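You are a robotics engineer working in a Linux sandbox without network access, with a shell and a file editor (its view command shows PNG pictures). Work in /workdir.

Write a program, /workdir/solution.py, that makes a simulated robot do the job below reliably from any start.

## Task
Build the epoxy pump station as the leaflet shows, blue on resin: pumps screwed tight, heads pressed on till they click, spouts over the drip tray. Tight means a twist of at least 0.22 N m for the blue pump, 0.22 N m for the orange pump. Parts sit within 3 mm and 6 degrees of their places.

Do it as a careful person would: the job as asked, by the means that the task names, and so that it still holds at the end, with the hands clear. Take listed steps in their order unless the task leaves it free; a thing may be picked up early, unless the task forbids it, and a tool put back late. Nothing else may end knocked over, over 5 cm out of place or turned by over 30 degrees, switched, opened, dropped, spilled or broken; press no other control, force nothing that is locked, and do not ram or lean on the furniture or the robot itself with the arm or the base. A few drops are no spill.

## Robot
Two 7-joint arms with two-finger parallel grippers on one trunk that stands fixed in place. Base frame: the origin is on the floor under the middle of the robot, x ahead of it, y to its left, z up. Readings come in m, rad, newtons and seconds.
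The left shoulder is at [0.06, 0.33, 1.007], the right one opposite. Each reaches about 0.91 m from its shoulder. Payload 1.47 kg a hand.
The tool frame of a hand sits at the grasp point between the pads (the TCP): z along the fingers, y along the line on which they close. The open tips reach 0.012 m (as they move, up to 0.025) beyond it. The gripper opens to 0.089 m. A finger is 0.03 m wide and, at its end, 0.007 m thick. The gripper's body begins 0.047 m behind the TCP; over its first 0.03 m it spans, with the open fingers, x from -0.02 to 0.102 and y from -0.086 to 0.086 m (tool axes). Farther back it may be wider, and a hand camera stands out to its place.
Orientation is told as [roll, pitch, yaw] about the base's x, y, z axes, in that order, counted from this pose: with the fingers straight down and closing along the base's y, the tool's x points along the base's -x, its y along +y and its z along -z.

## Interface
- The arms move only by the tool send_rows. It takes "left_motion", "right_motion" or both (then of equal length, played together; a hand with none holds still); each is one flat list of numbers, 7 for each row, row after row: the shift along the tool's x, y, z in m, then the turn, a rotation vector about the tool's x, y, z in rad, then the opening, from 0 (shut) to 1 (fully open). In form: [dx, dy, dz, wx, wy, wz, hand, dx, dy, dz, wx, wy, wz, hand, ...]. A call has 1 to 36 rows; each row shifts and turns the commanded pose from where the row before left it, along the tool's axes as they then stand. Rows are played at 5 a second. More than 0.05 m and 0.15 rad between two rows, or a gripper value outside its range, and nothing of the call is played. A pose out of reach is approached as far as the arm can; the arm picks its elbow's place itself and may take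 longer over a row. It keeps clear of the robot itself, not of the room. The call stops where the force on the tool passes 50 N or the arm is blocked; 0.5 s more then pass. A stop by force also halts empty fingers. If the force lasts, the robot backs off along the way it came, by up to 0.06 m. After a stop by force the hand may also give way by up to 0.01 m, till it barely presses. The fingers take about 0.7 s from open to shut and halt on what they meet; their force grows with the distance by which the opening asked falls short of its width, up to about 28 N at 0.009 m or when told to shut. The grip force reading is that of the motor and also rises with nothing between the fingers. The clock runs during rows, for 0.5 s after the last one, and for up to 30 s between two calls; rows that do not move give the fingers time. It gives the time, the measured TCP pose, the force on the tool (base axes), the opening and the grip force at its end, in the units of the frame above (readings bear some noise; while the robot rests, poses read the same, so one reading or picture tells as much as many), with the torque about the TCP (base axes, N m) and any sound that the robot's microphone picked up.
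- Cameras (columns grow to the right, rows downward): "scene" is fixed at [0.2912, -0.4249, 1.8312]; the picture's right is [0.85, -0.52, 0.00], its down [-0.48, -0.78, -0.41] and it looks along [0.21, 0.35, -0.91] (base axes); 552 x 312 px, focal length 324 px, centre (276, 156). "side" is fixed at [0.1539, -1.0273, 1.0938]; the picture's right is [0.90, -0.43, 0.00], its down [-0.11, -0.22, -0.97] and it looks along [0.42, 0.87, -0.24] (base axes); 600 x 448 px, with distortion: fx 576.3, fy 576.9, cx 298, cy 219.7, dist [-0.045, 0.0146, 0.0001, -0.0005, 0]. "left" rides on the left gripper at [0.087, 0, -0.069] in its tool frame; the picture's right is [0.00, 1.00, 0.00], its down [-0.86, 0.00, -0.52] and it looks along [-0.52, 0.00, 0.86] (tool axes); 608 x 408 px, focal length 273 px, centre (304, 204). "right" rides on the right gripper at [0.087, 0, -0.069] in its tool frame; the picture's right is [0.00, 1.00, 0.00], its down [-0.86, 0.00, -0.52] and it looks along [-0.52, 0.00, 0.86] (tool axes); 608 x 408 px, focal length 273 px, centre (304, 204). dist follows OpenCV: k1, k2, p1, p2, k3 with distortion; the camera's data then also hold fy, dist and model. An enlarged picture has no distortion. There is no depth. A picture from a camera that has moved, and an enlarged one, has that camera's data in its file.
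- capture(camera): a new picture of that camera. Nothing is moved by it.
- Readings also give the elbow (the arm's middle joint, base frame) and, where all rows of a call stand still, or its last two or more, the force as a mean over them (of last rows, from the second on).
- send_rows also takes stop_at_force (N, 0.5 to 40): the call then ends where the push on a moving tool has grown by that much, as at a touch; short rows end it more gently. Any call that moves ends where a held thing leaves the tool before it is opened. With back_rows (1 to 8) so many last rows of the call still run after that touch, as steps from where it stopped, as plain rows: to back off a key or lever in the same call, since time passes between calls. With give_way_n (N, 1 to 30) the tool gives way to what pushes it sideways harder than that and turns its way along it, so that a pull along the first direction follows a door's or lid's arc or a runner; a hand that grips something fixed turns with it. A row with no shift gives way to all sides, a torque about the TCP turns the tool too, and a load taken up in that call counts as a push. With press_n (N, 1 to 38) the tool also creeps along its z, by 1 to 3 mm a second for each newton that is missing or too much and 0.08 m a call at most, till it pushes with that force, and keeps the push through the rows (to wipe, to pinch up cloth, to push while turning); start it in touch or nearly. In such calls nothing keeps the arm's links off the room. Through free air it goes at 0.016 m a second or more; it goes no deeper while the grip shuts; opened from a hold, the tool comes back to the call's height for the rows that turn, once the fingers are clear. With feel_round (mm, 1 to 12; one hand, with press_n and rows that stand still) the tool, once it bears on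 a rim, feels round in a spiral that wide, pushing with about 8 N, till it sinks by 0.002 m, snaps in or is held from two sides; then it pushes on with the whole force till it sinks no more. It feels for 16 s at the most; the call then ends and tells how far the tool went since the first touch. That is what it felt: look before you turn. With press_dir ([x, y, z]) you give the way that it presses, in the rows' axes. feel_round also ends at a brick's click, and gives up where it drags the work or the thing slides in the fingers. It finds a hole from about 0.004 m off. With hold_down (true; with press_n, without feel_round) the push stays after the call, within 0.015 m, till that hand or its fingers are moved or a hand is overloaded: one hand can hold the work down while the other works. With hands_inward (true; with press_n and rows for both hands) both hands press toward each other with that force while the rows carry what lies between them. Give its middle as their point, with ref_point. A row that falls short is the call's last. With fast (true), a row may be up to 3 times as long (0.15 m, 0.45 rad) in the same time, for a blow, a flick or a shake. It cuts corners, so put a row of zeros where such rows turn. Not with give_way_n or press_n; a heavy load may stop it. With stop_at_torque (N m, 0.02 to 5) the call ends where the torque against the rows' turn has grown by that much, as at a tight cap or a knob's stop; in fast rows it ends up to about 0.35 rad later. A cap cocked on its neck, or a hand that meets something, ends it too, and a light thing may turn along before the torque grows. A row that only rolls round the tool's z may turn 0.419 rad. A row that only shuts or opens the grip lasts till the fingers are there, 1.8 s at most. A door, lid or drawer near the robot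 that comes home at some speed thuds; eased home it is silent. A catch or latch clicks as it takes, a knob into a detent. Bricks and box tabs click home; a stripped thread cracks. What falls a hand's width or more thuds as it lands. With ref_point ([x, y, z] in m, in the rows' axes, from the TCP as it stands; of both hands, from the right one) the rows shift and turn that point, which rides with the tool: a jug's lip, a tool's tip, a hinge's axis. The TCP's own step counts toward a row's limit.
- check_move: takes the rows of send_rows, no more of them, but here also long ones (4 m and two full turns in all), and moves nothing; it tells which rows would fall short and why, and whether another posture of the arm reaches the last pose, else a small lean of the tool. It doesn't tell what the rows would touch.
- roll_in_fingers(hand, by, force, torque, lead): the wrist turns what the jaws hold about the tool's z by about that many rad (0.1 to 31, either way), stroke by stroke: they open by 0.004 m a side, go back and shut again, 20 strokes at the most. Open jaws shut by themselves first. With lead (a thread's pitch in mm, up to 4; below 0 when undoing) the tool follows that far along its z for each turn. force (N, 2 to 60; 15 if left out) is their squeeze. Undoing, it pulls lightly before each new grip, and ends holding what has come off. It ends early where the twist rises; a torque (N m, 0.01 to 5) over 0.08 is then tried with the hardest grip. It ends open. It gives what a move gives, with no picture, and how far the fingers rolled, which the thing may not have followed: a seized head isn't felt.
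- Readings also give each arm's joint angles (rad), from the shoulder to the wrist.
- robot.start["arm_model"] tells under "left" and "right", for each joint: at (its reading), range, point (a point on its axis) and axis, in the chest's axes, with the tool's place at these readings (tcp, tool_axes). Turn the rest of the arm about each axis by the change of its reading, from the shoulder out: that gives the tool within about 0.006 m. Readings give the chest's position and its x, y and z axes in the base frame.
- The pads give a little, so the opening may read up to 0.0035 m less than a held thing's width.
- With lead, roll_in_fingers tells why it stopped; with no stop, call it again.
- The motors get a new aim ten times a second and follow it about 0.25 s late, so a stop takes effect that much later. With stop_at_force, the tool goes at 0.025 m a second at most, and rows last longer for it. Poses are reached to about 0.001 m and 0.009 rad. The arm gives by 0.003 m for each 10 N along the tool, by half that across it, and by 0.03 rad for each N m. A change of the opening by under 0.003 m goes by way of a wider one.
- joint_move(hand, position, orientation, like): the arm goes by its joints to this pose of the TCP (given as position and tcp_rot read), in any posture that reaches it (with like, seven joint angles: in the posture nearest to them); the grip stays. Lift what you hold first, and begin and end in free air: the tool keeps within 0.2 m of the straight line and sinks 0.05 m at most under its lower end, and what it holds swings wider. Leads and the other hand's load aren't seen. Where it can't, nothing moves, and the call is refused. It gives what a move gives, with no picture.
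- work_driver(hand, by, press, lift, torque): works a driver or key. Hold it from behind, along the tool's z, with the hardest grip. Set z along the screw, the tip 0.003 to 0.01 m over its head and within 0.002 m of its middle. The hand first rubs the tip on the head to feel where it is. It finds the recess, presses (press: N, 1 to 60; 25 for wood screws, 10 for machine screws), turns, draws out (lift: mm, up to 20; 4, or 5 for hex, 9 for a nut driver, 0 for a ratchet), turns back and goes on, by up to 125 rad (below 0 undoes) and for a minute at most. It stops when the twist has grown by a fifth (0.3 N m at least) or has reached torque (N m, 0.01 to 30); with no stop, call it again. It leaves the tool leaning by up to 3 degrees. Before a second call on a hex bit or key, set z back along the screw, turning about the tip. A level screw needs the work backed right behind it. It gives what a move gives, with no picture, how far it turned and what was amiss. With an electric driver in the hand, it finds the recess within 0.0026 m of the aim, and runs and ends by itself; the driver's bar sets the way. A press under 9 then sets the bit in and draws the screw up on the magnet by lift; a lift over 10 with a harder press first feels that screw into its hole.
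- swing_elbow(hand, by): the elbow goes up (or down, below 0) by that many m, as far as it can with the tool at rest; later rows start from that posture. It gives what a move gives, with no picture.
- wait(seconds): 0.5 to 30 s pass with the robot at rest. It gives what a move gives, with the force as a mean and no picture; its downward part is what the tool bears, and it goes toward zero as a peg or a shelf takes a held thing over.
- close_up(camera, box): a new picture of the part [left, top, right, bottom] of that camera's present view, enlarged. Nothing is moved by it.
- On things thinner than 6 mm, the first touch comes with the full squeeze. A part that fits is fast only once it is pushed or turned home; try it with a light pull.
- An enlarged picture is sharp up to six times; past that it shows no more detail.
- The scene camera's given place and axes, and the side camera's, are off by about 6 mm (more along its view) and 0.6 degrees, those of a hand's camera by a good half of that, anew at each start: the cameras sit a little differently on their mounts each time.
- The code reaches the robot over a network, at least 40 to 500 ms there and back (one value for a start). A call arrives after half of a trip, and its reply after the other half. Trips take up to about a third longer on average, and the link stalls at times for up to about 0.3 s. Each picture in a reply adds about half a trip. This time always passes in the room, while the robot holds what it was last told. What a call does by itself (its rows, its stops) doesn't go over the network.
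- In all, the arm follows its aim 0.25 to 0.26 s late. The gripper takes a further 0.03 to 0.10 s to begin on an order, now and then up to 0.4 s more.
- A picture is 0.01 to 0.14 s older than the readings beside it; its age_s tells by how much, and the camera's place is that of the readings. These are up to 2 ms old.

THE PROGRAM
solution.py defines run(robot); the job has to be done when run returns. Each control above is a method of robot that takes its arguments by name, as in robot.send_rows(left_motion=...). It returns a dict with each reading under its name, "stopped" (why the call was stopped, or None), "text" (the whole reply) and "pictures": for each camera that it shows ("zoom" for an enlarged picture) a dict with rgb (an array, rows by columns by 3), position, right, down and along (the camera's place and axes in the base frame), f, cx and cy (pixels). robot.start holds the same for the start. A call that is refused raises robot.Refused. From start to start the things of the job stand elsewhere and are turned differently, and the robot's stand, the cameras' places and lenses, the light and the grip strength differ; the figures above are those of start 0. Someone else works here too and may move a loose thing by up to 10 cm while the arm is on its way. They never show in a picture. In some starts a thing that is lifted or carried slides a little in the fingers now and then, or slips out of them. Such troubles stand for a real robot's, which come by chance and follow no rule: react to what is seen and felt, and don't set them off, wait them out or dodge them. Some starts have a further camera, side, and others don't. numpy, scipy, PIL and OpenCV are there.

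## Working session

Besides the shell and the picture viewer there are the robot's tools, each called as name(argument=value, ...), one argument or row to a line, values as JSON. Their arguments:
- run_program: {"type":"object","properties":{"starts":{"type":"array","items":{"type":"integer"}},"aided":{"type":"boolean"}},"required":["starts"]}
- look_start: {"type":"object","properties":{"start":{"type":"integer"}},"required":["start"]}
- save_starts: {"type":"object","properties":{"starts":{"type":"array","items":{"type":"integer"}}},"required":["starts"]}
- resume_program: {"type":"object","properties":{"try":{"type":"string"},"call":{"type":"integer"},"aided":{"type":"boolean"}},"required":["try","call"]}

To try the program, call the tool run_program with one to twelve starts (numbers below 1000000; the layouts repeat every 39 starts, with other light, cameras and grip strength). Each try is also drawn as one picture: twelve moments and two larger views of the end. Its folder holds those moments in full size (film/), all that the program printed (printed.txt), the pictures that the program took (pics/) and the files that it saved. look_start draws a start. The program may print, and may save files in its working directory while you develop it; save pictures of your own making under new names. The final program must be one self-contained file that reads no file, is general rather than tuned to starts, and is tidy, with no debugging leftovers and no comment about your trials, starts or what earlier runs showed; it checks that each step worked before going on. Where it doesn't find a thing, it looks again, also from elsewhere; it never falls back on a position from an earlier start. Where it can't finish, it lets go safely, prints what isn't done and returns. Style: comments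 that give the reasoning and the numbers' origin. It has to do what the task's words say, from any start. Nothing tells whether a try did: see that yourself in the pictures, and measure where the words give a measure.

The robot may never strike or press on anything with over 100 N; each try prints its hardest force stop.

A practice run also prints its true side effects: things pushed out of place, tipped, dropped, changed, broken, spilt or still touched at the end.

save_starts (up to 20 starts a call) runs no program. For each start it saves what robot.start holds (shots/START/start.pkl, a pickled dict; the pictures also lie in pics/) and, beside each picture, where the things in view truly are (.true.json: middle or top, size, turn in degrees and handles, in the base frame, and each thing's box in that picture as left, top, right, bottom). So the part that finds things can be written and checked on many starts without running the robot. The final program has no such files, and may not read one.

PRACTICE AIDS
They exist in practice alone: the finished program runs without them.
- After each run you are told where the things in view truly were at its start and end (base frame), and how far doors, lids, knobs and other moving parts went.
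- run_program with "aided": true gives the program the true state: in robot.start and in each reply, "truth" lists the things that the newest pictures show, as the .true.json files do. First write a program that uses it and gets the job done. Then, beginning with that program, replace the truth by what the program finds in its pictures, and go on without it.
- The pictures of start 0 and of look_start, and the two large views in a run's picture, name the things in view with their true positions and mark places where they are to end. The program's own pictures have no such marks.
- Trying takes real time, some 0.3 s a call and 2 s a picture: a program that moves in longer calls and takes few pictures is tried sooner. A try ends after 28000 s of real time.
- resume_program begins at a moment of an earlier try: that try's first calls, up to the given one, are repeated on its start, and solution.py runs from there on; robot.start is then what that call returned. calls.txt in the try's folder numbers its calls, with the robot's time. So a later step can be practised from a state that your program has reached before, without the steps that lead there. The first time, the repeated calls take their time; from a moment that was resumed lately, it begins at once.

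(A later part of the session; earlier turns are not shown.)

View /workdir/tmp/a.png

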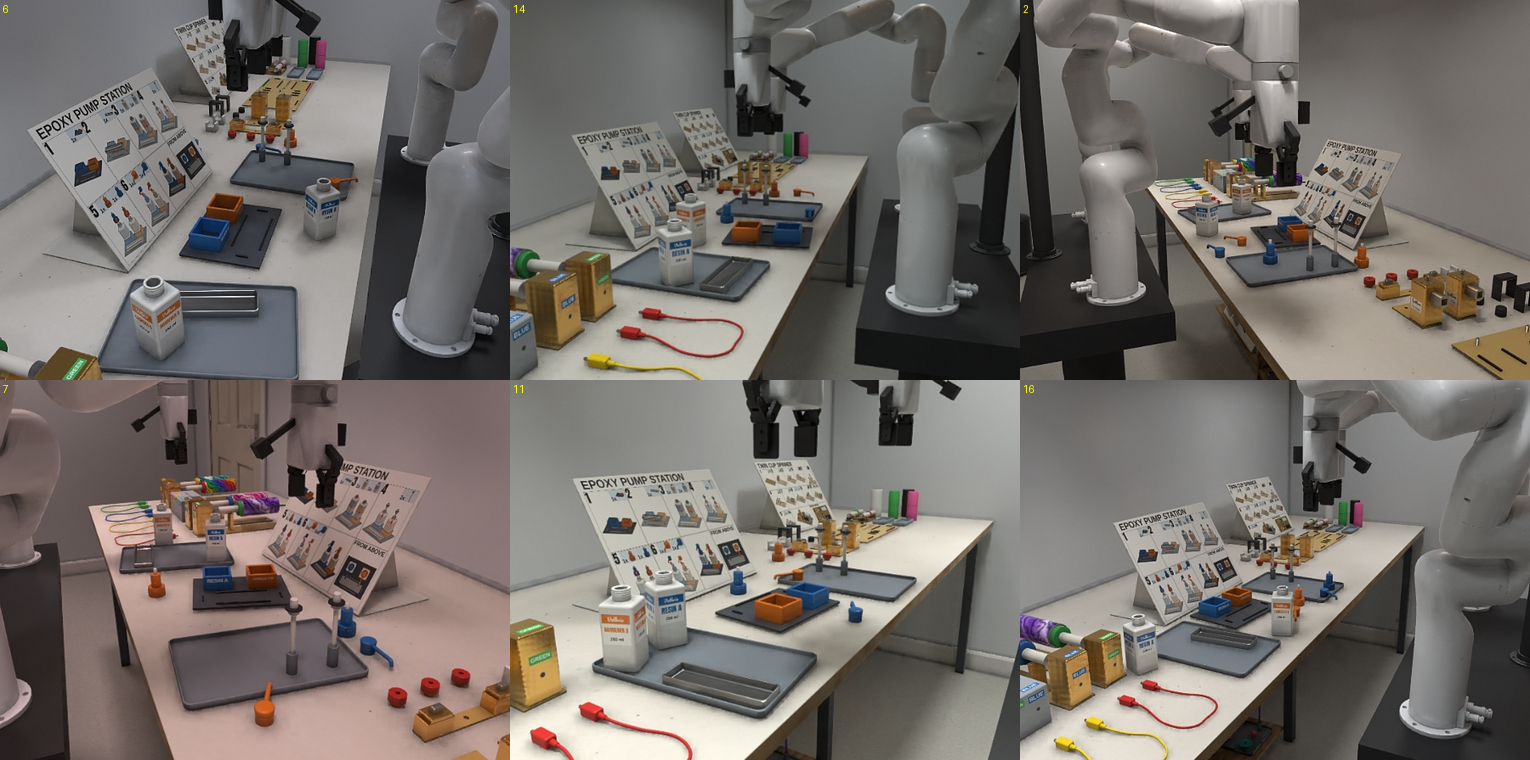

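```bash
cd /workdir; ls; cat lib0.py; cat dev.py; cat mont.py; cat truth.py; cat pp.sh pq.sh
```

```text
dev.py
exp.py
lib0.py
mont.py
pics
pp.sh
pq.sh
runs
shots
solution.py
start0
tmp
truth.py
import numpy as np, cv2, pickle
from scipy.spatial.transform import Rotation as Rot
R0=np.diag([-1.,1,-1])
def rmat(rpy): return Rot.from_euler('xyz',rpy).as_matrix()@R0
def down(yaw,pitch=0.,roll=0.): return rmat([roll,pitch,yaw])
class Bot:
    def __init__(s,robot):
        s.r=robot; s.last=robot.start; s.grip={h:robot.start[h+'_finger_gap']/0.089 for h in('left','right')}
        s.grip={h:min(1,max(0,g)) for h,g in s.grip.items()}
        s.n=0
    def pose(s,h): return np.array(s.last[h+'_position']),rmat(s.last[h+'_tcp_rot'])
    def call(s,name,**k):
        r=getattr(s.r,name)(**k)
        if 'left_position' in r: s.last=r
        return r
    def rows(s,h,way,step=0.04,turn=0.12,grip=None):
        p,R=s.pose(h); out=[]
        g=s.grip[h] if grip is None else grip
        for q,Q in way:
            q=np.array(q,float); Q=R if Q is None else Q
            w=Rot.from_matrix(R.T@Q).as_rotvec()
            n=max(1,int(np.ceil(max(np.linalg.norm(q-p)/step,np.linalg.norm(w)/turn))))
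            d=(q-p)/n; dR=Rot.from_rotvec(w/n).as_matrix()
            for i in range(n):
                out.append([*(R.T@d),*(w/n),g]); R=R@dR
            p=q
        return out
    def send(s,h,rows,**k):
        for i in range(0,len(rows),36):
            r=s.call('send_rows',**{h+'_motion':[float(x) for row in rows[i:i+36] for x in row]},**k)
            s.grip[h]=rows[i:i+36][-1][6]
            if r['stopped']: break
        return r
    def go(s,h,p,R=None,step=0.04,grip=None,**k):
        r=s.send(h,s.rows(h,[(p,R)],step,grip=grip),**k)
        return r
    def hand(s,h,g): return s.send(h,[[0,0,0,0,0,0,g]])
    def show(s,h,tag=''):
        r=s.last
        print(tag,'t',r['time'],'p',r[h+'_position'],'rot',r[h+'_tcp_rot'],'F',r[h+'_wrist_force'],'T',r[h+'_wrist_torque'],'gap',r[h+'_finger_gap'],r[h+'_grasp_force'],'stop',r['stopped'])
        extra=[l for l in r['text'].split('\n') if not l.startswith(('left_','right_','time','chest')) and 'joints allow' not in l and l!=r['stopped']]
        if extra: print('     >>',extra)
CAMP=np.array([0.087,0,-0.069]); CAMA=0.5425
def proj(c,P):
    P=np.asarray(P,float)-np.array(c['position'])
    z=P@np.array(c['along'])
    return np.stack([c['cx']+c['f']*(P@np.array(c['right']))/z,c['cy']+c['f']*(P@np.array(c['down']))/z],-1)
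def look_pose(target,dist,yaw,tilt):
    "camera dist from the target, leaning by tilt from straight down, looking along yaw"
    R=down(yaw,CAMA-tilt)
    a=R@np.array([-np.sin(CAMA),0,np.cos(CAMA)])
    return np.array(target)-dist*a-R@CAMP,R
def zoom(b,cam,c,P,size):
    u=proj(c,P); z=(np.array(P)-c['position'])@np.array(c['along']); H,W=c['rgb'].shape[:2]
    h=size*c['f']/z/2; w=h*W/H
    return b.call('close_up',camera=cam,box=[int(max(0,u[0]-w)),int(max(0,u[1]-h)),int(min(W,u[0]+w)),int(min(H,u[1]+h))])['pictures']['zoom']
SH={'left':np.array([.06,.33,1.007]),'right':np.array([.06,-.33,1.007])}
def wrap(a): return (a+np.pi)%(2*np.pi)-np.pi
def radial(h,p): return np.arctan2(p[1]-SH[h][1],p[0]-SH[h][0])
def ori(phi,lean=0.,roll=0.): return rmat([roll,lean,phi-np.pi])
def tipreach(g): 
    y=0.0355-(0.089-g)/2
    return 0.012+np.sqrt(.055**2-y*y)-.042
def mv(b,h,p,phi,lean=0.,step=0.04,grip=None,**k):
    p0,R0_=b.pose(h); r0,l0,y0=b.last[h+'_tcp_rot']; p=np.array(p,float)
    f0=radial(h,p0)+wrap(y0+np.pi-radial(h,p0)); f1=radial(h,p)+wrap(phi-radial(h,p))
    n=max(1,int(np.ceil(max(np.linalg.norm(p-p0)/step,(abs(f1-f0)+abs(lean-l0))/0.13))))
    way=[(p0+(p-p0)*t,ori(f0+(f1-f0)*t,l0+(lean-l0)*t,r0*(1-t))) for t in np.arange(1,n+1)/n]
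    r=b.send(h,b.rows(h,way,0.05,0.15,grip=grip),**k); b.show(h,'mv'); return r
def tr(b,names):
    r=b.call('capture',camera='side')
    for t in r['truth']:
        if any(n in t['name'] for n in names): print('   TRUE',t)
    return r['pictures']['side']
import numpy as np, cv2, pickle
from lib0 import proj
from mont import mont
def rect(c,O,U,V,ur,vr,res=0.0002,grid=0.01):
    u=np.arange(ur[0],ur[1],res); v=np.arange(vr[1],vr[0],-res)
    P=np.array(O)+u[None,:,None]*np.array(U,float)+v[:,None,None]*np.array(V,float)
    m=proj(c,P).astype(np.float32)-0.5
    im=cv2.remap(np.ascontiguousarray(c['rgb']),m[...,0],m[...,1],cv2.INTER_CUBIC)
    if grid:
        o=im.copy()
        for g in np.arange(np.ceil(ur[0]/grid),ur[1]/grid):
            x=int(round((g*grid-ur[0])/res)); cv2.line(o,(x,0),(x,len(v)),(0,255,0),1); cv2.putText(im,f'{g*grid*1000:.0f}',(x+1,10),0,0.33,(255,255,0))
        for g in np.arange(np.ceil(vr[0]/grid),vr[1]/grid):
            y=int(round((vr[1]-g*grid)/res)); cv2.line(o,(0,y),(len(u),y),(0,255,0),1); cv2.putText(im,f'{g*grid*1000:.0f}',(0,y-1),0,0.33,(255,255,0))
        im=cv2.addWeighted(im,0.75,o,0.25,0)
    return im
import sys, pickle, numpy as np
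from PIL import Image, ImageDraw
def mont(ims, cols, out, scale=1.0, labels=None):
    ims=[Image.fromarray(i) if isinstance(i,np.ndarray) else i for i in ims]
    w=int(max(i.width for i in ims)*scale); h=int(max(i.height for i in ims)*scale)
    rows=(len(ims)+cols-1)//cols
    M=Image.new('RGB',(w*cols,h*rows))
    for k,i in enumerate(ims):
        j=i.convert('RGB').resize((int(i.width*scale),int(i.height*scale)),Image.LANCZOS)
        if labels: ImageDraw.Draw(j).text((3,3),str(labels[k]),fill=(255,255,0))
        M.paste(j,((k%cols)*w,(k//cols)*h))
    M.save(out)
if __name__=='__main__':
    out=sys.argv[1]; cols=int(sys.argv[2]); sc=float(sys.argv[3]); fs=sys.argv[4:]
    mont([Image.open(f) for f in fs],cols,out,sc,[f.split('/')[-1] for f in fs])
import json,glob
def truth(i):
    T={}
    for f in glob.glob(f'/workdir/shots/{i}/pics/*.true.json'):
        for t in json.load(open(f))['things']:
            T[(t['name'],tuple(t['centre']))]=t
    return [T[k] for k in sorted(T)]
cut -c1-400 runs/$1*/printed.txt | sed -e "s/'size[^]]*\], //; s/ dispenser / /; s/; the commanded pose.*//; s/'name': //; s/'centre': //"
sh pp.sh $1 | sed -e "s/ t [0-9.]* p/ /; s/stop None//; s/'tilt'://; s/'foot_top_z'://; s/'yaw'://; s/rot \[[^]]*\]//" | awk '/TRUE/{printf "%s", $0; next}{printf "\n%s",$0}' | sed -e 's/   TRUE//g'
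```

```bash
cd /workdir; ls runs; ls shots/0 shots/0/pics; cat shots/0/pics/*left*.true.json | head -80; cat start0/pics/000_left.json
```

```text
001_start0
003_start0
004_start0
005_start0
006_start0
007_start0
008_start0
009_start0
010_start0
011_start0
012_start0
013_start0
014_start0
shots/0:
pics
start.pkl

shots/0/pics:
000_left.json
000_left.png
000_left.true.json
000_right.json
000_right.png
000_right.true.json
000_scene.json
000_scene.png
000_scene.true.json
000_side.json
000_side.png
000_side.true.json
{"time_s": 0.0, "things": [{"name": "pump stand", "centre": [0.531, -0.013, 0.761], "size": [0.21, 0.16, 0.043], "yaw": 179.0, "tilt": 0, "foot_top_z": [0.74, 0.783], "box": [121, 104, 251, 230]}, {"name": "steel drip tray", "centre": [0.474, 0.241, 0.752], "size": [0.16, 0.05, 0.016], "yaw": -83.0, "tilt": 0, "foot_top_z": [0.744, 0.76], "box": [304, 115, 419, 164]}, {"name": "resin dispenser bottle", "centre": [0.547, 0.298, 0.805], "size": [0.052, 0.052, 0.123], "yaw": 82.0, "tilt": 0, "foot_top_z": [0.744, 0.867], "box": [371, 167, 436, 236]}, {"name": "dip tube", "centre": [0.634, -0.35, 0.807], "size": [0.026, 0.026, 0.127], "yaw": -90.0, "tilt": 0, "foot_top_z": [0.744, 0.871]}, {"name": "hardener dispenser bottle", "centre": [0.708, 0.043, 0.801], "size": [0.052, 0.052, 0.123], "yaw": 55.0, "tilt": 0, "foot_top_z": [0.74, 0.863], "box": [211, 244, 261, 316]}, {"name": "dip tube", "centre": [0.704, -0.351, 0.807], "size": [0.026, 0.026, 0.127], "yaw": -90.0, "tilt": 0, "foot_top_z": [0.744, 0.871], "box": [0, 269, 23, 290]}, {"name": "blue pump", "centre": [0.542, -0.154, 0.771], "size": [0.037, 0.037, 0.062], "yaw": -57.0, "tilt": 0, "foot_top_z": [0.74, 0.801], "box": [82, 169, 122, 200]}, {"name": "blue pump head", "centre": [0.615, -0.534, 0.752], "size":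 [0.028, 0.079, 0.024], "yaw": -54.0, "tilt": 0, "foot_top_z": [0.74, 0.764]}, {"name": "orange pump", "centre": [0.646, -0.257, 0.775], "size": [0.037, 0.037, 0.062], "yaw": 73.0, "tilt": 0, "foot_top_z": [0.744, 0.805], "box": [43, 225, 84, 257]}, {"name": "orange pump head", "centre": [0.525, -0.256, 0.756], "size": [0.028, 0.079, 0.024], "yaw": 175.0, "tilt": 0, "foot_top_z": [0.744, 0.768], "box": [0, 162, 61, 184]}, {"name": "bottle tray", "centre": [0.558, 0.252, 0.746], "size": [0.19, 0.29, 0.013], "yaw": -83.0, "tilt": 0, "foot_top_z": [0.74, 0.753], "box": [291, 87, 431, 263]}, {"name": "red lead", "centre": [0.486, 0.453, 0.743], "corners": [[0.438, 0.495, 0.742], [0.439, 0.412, 0.742], [0.567, 0.42, 0.747], [0.567, 0.486, 0.747]], "top_z": 0.747, "box": [461, 104, 544, 194]}, {"name": "red plug", "centre": [0.59, 0.42, 0.747], "size": [0.015, 0.015, 0.05], "yaw": -90.0, "tilt": 90, "foot_top_z": [0.74, 0.755], "box": [451, 192, 467, 219]}]}{"position": [0.3477, 0.158, 1.1379], "right": [-0.0008, 1.0, -0.001], "down": [0.8564, 0.0012, 0.5164], "along": [0.5164, -0.0005, -0.8564], "f": 273.1, "cx": 304.0, "cy": 204.0, "age_s": 0.023}
```

View /workdir/start0/pics/000_scene.png

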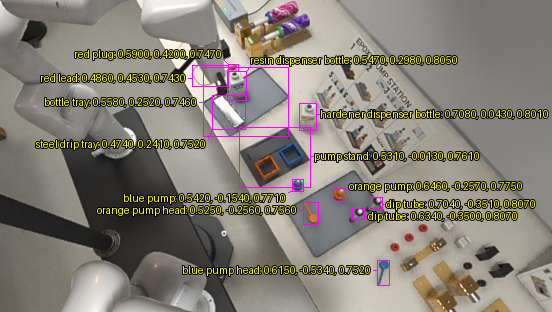

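View /workdir/shots/0/pics/000_left.png

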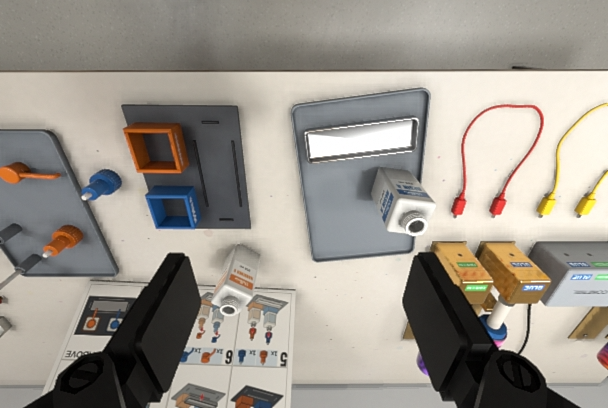

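```bash
cd /workdir; python3 -c "
import pickle,numpy as np,pprint
s=pickle.load(open('shots/0/start.pkl','rb'))
print(s.keys()); pprint.pprint(s['arm_model'],width=200); print(s['text'])
"
```

```text
dict_keys(['stopped', 'text', 'time', 'left_position', 'left_tcp_rot', 'left_wrist_force', 'left_wrist_torque', 'left_finger_gap', 'left_grasp_force', 'left_joint angles', 'left_elbow', 'right_position', 'right_tcp_rot', 'right_wrist_force', 'right_wrist_torque', 'right_finger_gap', 'right_grasp_force', 'right_joint angles', 'right_elbow', 'chest position', 'chest axes', 'pictures', 'arm_model'])
{'left': {'at': [0.69621, -0.23248, -0.23387, 1.98723, -0.05445, 1.3809, -2.6625],
          'axis': [[0.0, 0.0, -1.0], [0.6413, 0.7673, 0.0], [0.1767, -0.1477, -0.9731], [0.4509, 0.891, -0.0534], [-0.8716, 0.4524, 0.1887], [0.4607, 0.8876, 0.0], [-0.0001, 0.0, 1.0]],
          'point': [[0.06, 0.33, 0.0], [0.06, 0.33, 0.0], [0.0082, 0.3733, 0.2851], [0.0542, 0.3507, 0.2969], [0.3676, 0.1928, 0.3083], [0.3676, 0.1928, 0.3083], [0.4351, 0.1578, 0.2113]],
          'range': [[-3.05433, 3.05433], [-2.02458, 2.05949], [-3.05433, 3.05433], [-0.05236, 3.15905], [-3.05433, 3.05433], [-1.65806, 3.10669], [-3.05433, 3.05433]],
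          'slides': [False, False, False, False, False, False, False],
          'tcp': [0.4351, 0.1578, 0.0615],
          'tool_axes': [[-1.0, -0.0004, -0.0001], [-0.0004, 1.0, 0.0], [0.0001, 0.0, -1.0]]},
 'right': {'at': [-0.94352, -0.26354, 0.13648, 1.95145, 0.0356, 1.45142, 2.32565],
           'axis': [[0.0, 0.0, 1.0], [0.8097, 0.5869, 0.0], [-0.1529, 0.211, 0.9655], [0.725, 0.6878, -0.0355], [0.6803, -0.7232, -0.119], [0.7284, 0.6852, -0.0001], [0.0, -0.0001, -1.0]],
           'point': [[0.06, -0.33, 0.0], [0.06, -0.33, 0.0], [0.0152, -0.2682, 0.2829], [0.0504, -0.3046, 0.2964], [0.2918, -0.5572, 0.3326], [0.2918, -0.5572, 0.3326], [0.3439, -0.6125, 0.2356]],
           'range': [[-3.05433, 3.05433], [-2.02458, 2.05949], [-3.05433, 3.05433], [-0.05236, 3.15905], [-3.05433, 3.05433], [-1.65806, 3.10669], [-3.05433, 3.05433]],
           'slides': [False, False, False, False, False, False, False],
           'tcp': [0.3439, -0.6125, 0.0858],
           'tool_axes': [[-1.0, 0.0, 0.0], [0.0, 1.0, -0.0001], [0.0, -0.0001, -1.0]]}}
time: 0.0
left_position: [0.435, 0.158, 1.0685]
left_tcp_rot: [0.0, 0.0, 0.0]
left_wrist_force: [0.2, 0.1, 0.8]
left_wrist_torque: [0.03, -0.01, -0.03]
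left_finger_gap: 0.0885
left_grasp_force: 0.1
left_joint angles: [0.696, -0.232, -0.234, 1.988, -0.054, 1.381, -2.662]
left_elbow: [0.0534, 0.3503, 1.2996]
right_position: [0.344, -0.6124, 1.093]
right_tcp_rot: [0.0, 0.0, 0.0]
right_wrist_force: [-1.0, 0.3, -0.4]
right_wrist_torque: [0.0, 0.01, 0.01]
right_finger_gap: 0.0888
right_grasp_force: 0.0
right_joint angles: [-0.944, -0.264, 0.136, 1.951, 0.035, 1.452, 2.327]
right_elbow: [0.0507, -0.3073, 1.3011]
chest position: [0.0001, -0.0002, 1.007]
chest axes: [[1.0, 0.0004, 0.0], [-0.0004, 1.0, 0.0], [0.0, 0.0, 1.0]]
```

```bash
mkdir -p /workdir/src; cd /workdir/src
cat > a_base.py <<'EOF'
import itertools
from dataclasses import dataclass, field

import cv2
import numpy as np
from scipy import ndimage
from scipy.spatial.transform import Rotation

# ---------------------------------------------------------------------------
# Poses.  Lengths are in m and angles in rad; a pose is a 4 x 4 matrix.
# ---------------------------------------------------------------------------

BENCH = 0.740  # height of the bench top
UP = np.array([0.0, 0.0, 1.0])
FINGERS_DOWN = np.diag([-1.0, 1.0, -1.0])  # the tool's axes at roll = pitch = yaw = 0


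class Trouble(Exception):
    """A step went otherwise than planned."""


def wrap(angle):
    return (angle + np.pi) % (2 * np.pi) - np.pi


def unit(vectors):
    return vectors / np.maximum(np.linalg.norm(vectors, axis=-1, keepdims=True), 1e-12)


def frame(position=(0, 0, 0), turn=(0, 0, 0)):
    """The pose at a position, turned by a rotation vector."""
    pose = np.eye(4)
    pose[:3, :3] = cv2.Rodrigues(np.array(turn, float))[0]
    pose[:3, 3] = position
    return pose


def shifted(pose, by):
    moved = pose.copy()
    moved[..., :3, 3] += by
    return moved


def apply(pose, points):
    return np.asarray(points) @ np.swapaxes(pose[..., :3, :3], -1, -2) + pose[..., None, :3, 3]


def yaw_of(pose):
    return np.arctan2(pose[1, 0], pose[0, 0])


def tilt_of(pose):
    return np.arccos(np.clip(pose[2, 2], -1, 1))


def tool_pose(position, heading, lean=0.0, roll=0.0):
    """Heading is the way the camera's side of the hand faces; a lean above 0 points the fingers that way."""
    pose = frame(position)
    pose[:3, :3] = Rotation.from_euler("xyz", [roll, lean, heading - np.pi]).as_matrix() @ FINGERS_DOWN
    return pose


def tool_angles(pose):
    roll, lean, yaw = Rotation.from_matrix(pose[:3, :3] @ FINGERS_DOWN).as_euler("xyz")
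    return np.array([yaw + np.pi, lean, roll])
EOF
cat > c_arm.py <<'EOF'


# ---------------------------------------------------------------------------
# The arms
# ---------------------------------------------------------------------------

FULL_GAP = 0.089
# Link lengths from robot.start["arm_model"]: shoulder to elbow, elbow to wrist, and the wrist's
# place behind the TCP and off the tool's axis.
UPPER_ARM, FOREARM, WRIST_BACK, WRIST_OFFSET = 0.2977, 0.3512, 0.247, 0.076
CAMERA_PLACE = np.array([0.087, 0.0, -0.069])
CAMERA_SLANT = 0.5425  # the camera looks straight down when the tool leans by this much


class Arm:
    def __init__(self, robot, side):
        self.robot, self.side = robot, side
        self.sign = 1 if side == "left" else -1
        self.shoulder = np.array([0.06, 0.33 * self.sign, 1.007])
        self.reply = robot.start
        self.opening = min(self.gap, FULL_GAP)
        self.mount = np.zeros(6)  # how far the camera truly sits from its given place
        self.held = None  # the part in the fingers

    def reading(self, name):
        return np.array(self.reply[f"{self.side}_{name}"])

    @property
    def pose(self):
        roll, lean, yaw = self.reading("tcp_rot")
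        return tool_pose(self.reading("position"), yaw + np.pi, lean, roll)

    @property
    def gap(self):
        return float(self.reading("finger_gap"))

    def bearing(self, point):
        return np.arctan2(point[1] - self.shoulder[1], point[0] - self.shoulder[0])

    def slack(self, poses):
        """How far (m) tool poses lie inside what the arm reaches with its elbow up; below 0 is outside."""
        axis = poses[..., :3, 2]
        flange = poses[..., :3, 3] - WRIST_BACK * axis - self.shoulder
        forearm = flange
        for _ in range(3):  # the wrist lies off the tool's axis on the side from which the forearm comes
            outward = unit(forearm - np.sum(forearm * axis, -1, keepdims=True) * axis)
            wrist = flange - WRIST_OFFSET * outward
            span = np.linalg.norm(wrist, axis=-1, keepdims=True)
            along = unit(wrist)
            cosine = np.clip((UPPER_ARM**2 + span**2 - FOREARM**2) / (2 * UPPER_ARM * span), -1, 1)
            elbow = UPPER_ARM * (cosine * along + np.sqrt(1 - cosine**2) * unit(UP - along[..., 2:] * along))
            forearm = unit(wrist - elbow)
        roll = np.arccos(np.clip(np.sum(outward * poses[..., :3, 0], -1), -1, 1))
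        bend = np.arccos(np.clip(np.sum(forearm * axis, -1), -1, 1))
        return np.min([
            UPPER_ARM + FOREARM - 0.008 - span[..., 0],  # never quite stretched
            np.hypot(wrist[..., 0], wrist[..., 1]) - 0.10,  # nor the wrist right over the shoulder
            0.2 * (2.8 - roll),  # the last joint ends at 3.05
            0.2 * (bend - 0.3),  # a straight wrist is singular
            0.2 * (2.3 - bend),  # a folded one brings the hand to the forearm
            0.2 * (np.sum(outward * unit(flange * [1, 1, 0]), -1) + 0.1),  # nor the wrist flipped over
        ], axis=0)

    def line(self, start, goal, step, turn=0.11):
        """Poses from start (left out) to goal; the heading never passes the last joint's end stop."""
        ends = []
        for pose in (start, goal):
            angles = tool_angles(pose)
            bearing = self.bearing(pose[:3, 3] - WRIST_BACK * pose[:3, 2])
            angles[0] = bearing + wrap(angles[0] - bearing)
            ends.append(np.r_[pose[:3, 3], angles])
        change = ends[1] - ends[0]
        count = int(max(np.linalg.norm(change[:3]) / step, np.abs(change[3:]).sum() / turn)) + 1
        return [tool_pose(at[:3], *at[3:]) for at in np.linspace(*ends, count + 1)[1:]]

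    def play(self, poses, still=0, **options):
        """Go through the poses, a row each, then stand for some rows.  Returns why it stopped, or None."""
        rows, last = [], self.pose
        for pose in poses:
            step = np.linalg.inv(last) @ pose
            rows.append([*step[:3, 3], *Rotation.from_matrix(step[:3, :3]).as_rotvec()])
            last = pose
        rows += [[0.0] * 6] * still
        for first in range(0, len(rows), 36):
            numbers = [float(n) for row in rows[first:first + 36] for n in (*row, self.opening / FULL_GAP)]
            self.reply = self.robot.send_rows(**{f"{self.side}_motion": numbers}, **options)
            if self.reply["stopped"]:
                break
        return self.reply["stopped"]

    def move(self, goals, step=0.04, **options):
        poses = []
        for start, goal in zip([self.pose] + goals, goals):
            poses += self.line(start, goal, step)
        return self.play(poses, **options)

    def set_fingers(self, gap):
        self.opening = gap
        self.play([], still=1)

    def camera_pose(self, camera, heading, lean):
        """The tool pose that puts the camera at a point."""
        pose = tool_pose(camera, heading, lean)
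        return shifted(pose, -pose[:3, :3] @ CAMERA_PLACE)

    def rest_pose(self):
        """High at the arm's own side, out of the other's way."""
        return tool_pose([0.33, 0.56 * self.sign, 1.12], 0.7 * self.sign)
EOF
cat > x_collect.py <<'EOF'
import pickle,time
def run(robot):
    t0=time.time()
    arms={s:Arm(robot,s) for s in('left','right')}
    out=[]; TR={}
    def keep(a,r,key,tag):
        c=dict(r['pictures'][key]); c.update(side=a.side,tool=a.pose,gap=a.gap,tag=tag); out.append(c)
        for t in r.get('truth',[]):
            if 'centre' in t: TR[(t['name'],tuple(t['centre']))]=t
        return c
    for t in robot.start['truth']:
        if 'centre' in t: TR[(t['name'],tuple(t['centre']))]=t
    for a in arms.values():
        P=a.rest_pose(); h,l,r=tool_angles(P)
        try:
            a.reply=robot.joint_move(hand=a.side,position=[float(x) for x in P[:3,3]],orientation=[0.,0.,float(wrap(h-np.pi))],like=[0.7*(-1),-0.3,0,1.95,0,1.5,0])
        except robot.Refused as e: print('REFUSED',e)
        print(a.side,a.reply['time'],a.reply['stopped'],a.reading('joint angles'),a.reading('position'))
    def go(a,P):
        a.move([P],still=1)
        E=np.linalg.inv(P)@a.pose
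        print(a.side,np.round(P[:3,3],2),'slack %.3f'%a.slack(P),'err',np.round(E[:3,3]*1000,1),np.round(cv2.Rodrigues(E[:3,:3])[0].ravel()*1000,1),'q',np.round(a.reading('joint angles'),2),a.reply['stopped'])
    def zoom(a,c,P,size,tag):
        d=np.array(P)-c['position']; z=d@c['along']; u=np.array([c['cx']+c['f']*(d@c['right'])/z,c['cy']+c['f']*(d@c['down'])/z])
        h=min(200,size*c['f']/z/2); w=h*608/408
        u=np.clip(u,[w,h],[608-w,408-h])
        return keep(a,robot.close_up(camera=a.side,box=[int(u[0]-w),int(u[1]-h),int(u[0]+w),int(u[1]+h)]),'zoom',tag)
    def cam(a):
        T=a.pose; s,c=np.sin(CAMERA_SLANT),np.cos(CAMERA_SLANT); R=T[:3,:3]
        return dict(position=T[:3,3]+R@CAMERA_PLACE,right=R[:,1],down=R@[-c,0,-s],along=R@[-s,0,c],f=273.1,cx=304,cy=204)
    def viewpose(a,P,head,dist,zmin):
        best=None
        for lean in np.arange(-0.4,0.7,0.1):
          for dh in(0,-.2,.2,-.4,.4,-.6,.6):
            for off in(0.05,0.2,0.35):
              for side in(0,-.3,.3):
                T=tool_pose([0,0,0],a.bearing(P)+head+dh,lean); R=T[:3,:3]
                ray=unit(R@[-np.sin(CAMERA_SLANT-off),side,np.cos(CAMERA_SLANT-off)])
                if ray[2]>-0.7: continue
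                d=max(dist,(zmin+0.1-P[2])/-ray[2])
                T=a.camera_pose(np.array(P)-d*ray,a.bearing(P)+head+dh,lean)
                if a.slack(T)<0.005 or T[2,3]<zmin-0.04 or T[0,3]>max(0.62,P[0]-0.02): continue
                cost=abs(dh)*2+abs(side)+abs(off-0.2)+abs(np.arccos(-ray[2])-0.35)*2
                if best is None or cost<best[0]: best=cost,T
        return best and best[1]
    for a in arms.values():
        a.set_fingers(FULL_GAP); s=a.sign
        st=[(0.44,0.40*s,0.3),(0.60,0.38*s,CAMERA_SLANT),(0.60,0.0,CAMERA_SLANT) if s<0 else (0.44,0.0,0.3)]
        for k,(x,y,lean) in enumerate(st):
            for j,(dx,dy) in enumerate([(-0.03,0.06*s),(0.03,0),(-0.03,-0.06*s)]):
                go(a,a.camera_pose([x+dx,y+dy,1.16],0,lean))
                keep(a,robot.capture(camera=a.side),a.side,('survey',k,j))
        def true(n): return [t for t in TR.values() if t['name']==n or (n!='pump stand' and t['name'].endswith(n))]
        P=np.array(true('pump stand')[-1]['centre'])
        for head,dist in((-1.7,0.3),(0,0.4),(1.7,0.3)):
            T=viewpose(a,P,head,dist,0.97)
            if T is None: print('no view'); continue
            go(a,shifted(T,[0,0,0])); zoom(a,cam(a),P,0.25,('calib',head))
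        names=['drip tray','dispenser bottle'] if s>0 else ['dip tube','pump','pump head']
        for n in names:
            for t in true(n)[-2:]:
                P=np.array(t['centre'])
                for head in(-0.7,0.7):
                    T=viewpose(a,P,head,0.24,0.95)
                    if T is None: print('no view'); continue
                    go(a,T); zoom(a,cam(a),P,0.2 if s>0 else 0.15,('part',t['name'],tuple(t['centre'])))
        a.move([shifted(a.pose,[0,0,0.08]),a.rest_pose()])
    pickle.dump(dict(pics=out,truth=list(TR.values()),start=robot.start),open('data.pkl','wb'))
    print('time',a.reply['time'],'real',time.time()-t0,len(out))
EOF
cat a_base.py c_arm.py x_collect.py > ../solution.py
```

```text
(no output)
```

run_program(
  starts=[0],
  aided=true,
)

```text
start 0: the program ran to its end; ended at 191 s after 90 calls; force stops 0; side effects: none; picture: runs/015_start0/film.png
truly, at the start (base frame, m): pump stand middle [0.531, -0.013, 0.761], turned 179.0 degrees; steel drip tray middle [0.474, 0.241, 0.752], turned -83.0 degrees; resin dispenser bottle middle [0.547, 0.298, 0.805], turned 82.0 degrees; dip tube middle [0.634, -0.35, 0.807], turned -90.0 degrees; hardener dispenser bottle middle [0.708, 0.043, 0.801], turned 55.0 degrees; dip tube middle [0.704, -0.351, 0.807], turned -90.0 degrees; blue pump middle [0.542, -0.154, 0.771], turned -57.0 degrees; blue pump head middle [0.615, -0.534, 0.752], turned -54.0 degrees; orange pump middle [0.646, -0.257, 0.775], turned 73.0 degrees; orange pump head middle [0.525, -0.256, 0.756], turned 175.0 degrees; bottle tray middle [0.558, 0.252, 0.746], turned -83.0 degrees; red lead middle [0.486, 0.453, 0.743]; red plug middle [0.59, 0.42, 0.747], turned -90.0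 degrees
truly, at the end (base frame, m): pump stand middle [0.531, -0.013, 0.761], turned 179.0 degrees; steel drip tray middle [0.474, 0.241, 0.752], turned -83.0 degrees; resin dispenser bottle middle [0.547, 0.298, 0.805], turned 82.0 degrees; dip tube middle [0.634, -0.35, 0.807], turned -90.0 degrees; hardener dispenser bottle middle [0.708, 0.043, 0.801], turned 55.0 degrees; dip tube middle [0.704, -0.351, 0.807], turned -90.0 degrees; blue pump middle [0.542, -0.154, 0.771], turned -57.0 degrees; blue pump head middle [0.615, -0.534, 0.752], turned -54.0 degrees; orange pump middle [0.646, -0.257, 0.775], turned 73.0 degrees; orange pump head middle [0.525, -0.256, 0.756], turned 175.0 degrees; yellow lead middle [0.486, 0.601, 0.743]; red lead middle [0.486, 0.453, 0.743]
[-4.9  1.5  4.8] q [-0.32 -0.18  0.21  2.19  0.16  0.6  -0.21] None
right [ 0.53 -0.32  1.06] slack 0.106 err [-0.9 -0.4  0.4] [ 0.3  2.5 -0.5] q [-0.3  -0.42  0.3   2.39  0.2   0.61 -0.13] None
right [ 0.53 -0.06  1.06] slack 0.134 err [-1.  -0.2 -1.1] [ 0.3  0.5 -0.5] q [-0.41 -0.2   0.96  2.09 -0.2   0.71  0.7 ] None
right [ 0.59 -0.    1.06] slack 0.133 err [-0.3 -0.8  1. ] [-0.2 -6.5 -3.1] q [-0.25  0.33  1.04  1.7  -0.79  0.97  1.07] None
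right [0.53 0.06 1.06] slack 0.133 err [-0.1  1.  -0.1] [-0.8 -3.5 -0.4] q [-0.12  0.32  1.08  1.71 -0.82  1.05  1.23] None
right [ 0.54 -0.03  1.  ] slack 0.096 err [ 0.  -0.4  0. ] [ 7. -2.  3.] q [-0.18  0.44  0.92  1.54 -0.36  1.32  1.89] None
right [0.57 0.01 1.07] slack 0.020 err [ 0.  -0.9  0.8] [ 2.  -5.   0.8] q [ 0.07  0.77  1.08  0.94 -0.67  1.74  0.29] None
right [0.52 0.   1.  ] slack 0.096 err [-0.6  0.   0.2] [-5.  -7.  -2.2] q [-0.33  0.84  1.49  1.5  -0.85  1.56 -1.16] None
right [ 0.56 -0.29  0.94] slack 0.112 err [ 0.7  0.1 -0.1] [ 0.7 -1.  -1. ] q [-1.74  0.09  2.    2.27 -0.9   0.75  1.61] None
right [ 0.56 -0.41  0.94] slack 0.112 err [-0.   0.  -0.2] [ 2.8 -3.  -1.2] q [-1.82  1.12  1.7   2.26 -0.96  0.8  -0.32] None
right [ 0.63 -0.29  0.94] slack 0.113 err [ 0.4 -0.6  0.1] [-3.4 -1.   4.9] q [-0.81  0.38  1.14  2.   -1.12  0.95  1.67] None
right [ 0.63 -0.41  0.94] slack 0.113 err [ 0.6 -0.2 -0.2] [ 6.5 -0.  -5.1] q [-1.56  1.08  1.57  2.02 -0.91  0.79 -0.36] None
right [ 0.55 -0.16  0.98] slack 0.142 err [ 1.3 -0.7  1.1] [-4.   2.   2.7] q [-0.77  0.5   1.33  1.77 -0.51  1.29  1.04] None
right [ 0.55 -0.14  0.98] slack 0.142 err [-0.5 -0.2  0.1] [-2.   2.   1.5] q [-0.8   0.75  1.56  1.75 -0.77  1.43 -0.16] None
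right [ 0.56 -0.2   0.94] slack 0.113 err [-0.1 -0.3  0.6] [-1.2 -1.  -1.2] q [-1.32  0.01  1.72  2.25 -0.82  0.71  1.56] None
right [ 0.57 -0.33  0.94] slack 0.113 err [ 0.4 -1.2 -0.3] [ 4.1  6.  -3. ] q [-1.62  1.16  1.69  2.23 -0.99  0.83 -0.31] None
right [ 0.56 -0.44  0.94] slack 0.115 err [0.7 0.5 0.3] [-8.9  2.   2.8] q [-1.62  0.15  1.61  2.23 -0.97  0.83  1.67] None
right [ 0.51 -0.57  0.94] slack 0.115 err [-0.2 -0.2  0.6] [ 5.5  1.  -0.7] q [-2.11  1.19  1.7   2.23 -1.02  0.86 -0.31] None
right [ 0.54 -0.27  0.98] slack 0.176 err [-0.4 -0.3  0.4] [-2.   5.   0.4] q [-1.25  0.38  1.55  1.94 -0.41  1.22  0.99] None
right [ 0.54 -0.24  0.98] slack 0.176 err [-0.6  0.6  0.5] [5.  3.  6.2] q [-1.16  0.71  1.68  1.91 -0.71  1.38 -0.15] None
time 190.6 real 207.3308413028717 42
```

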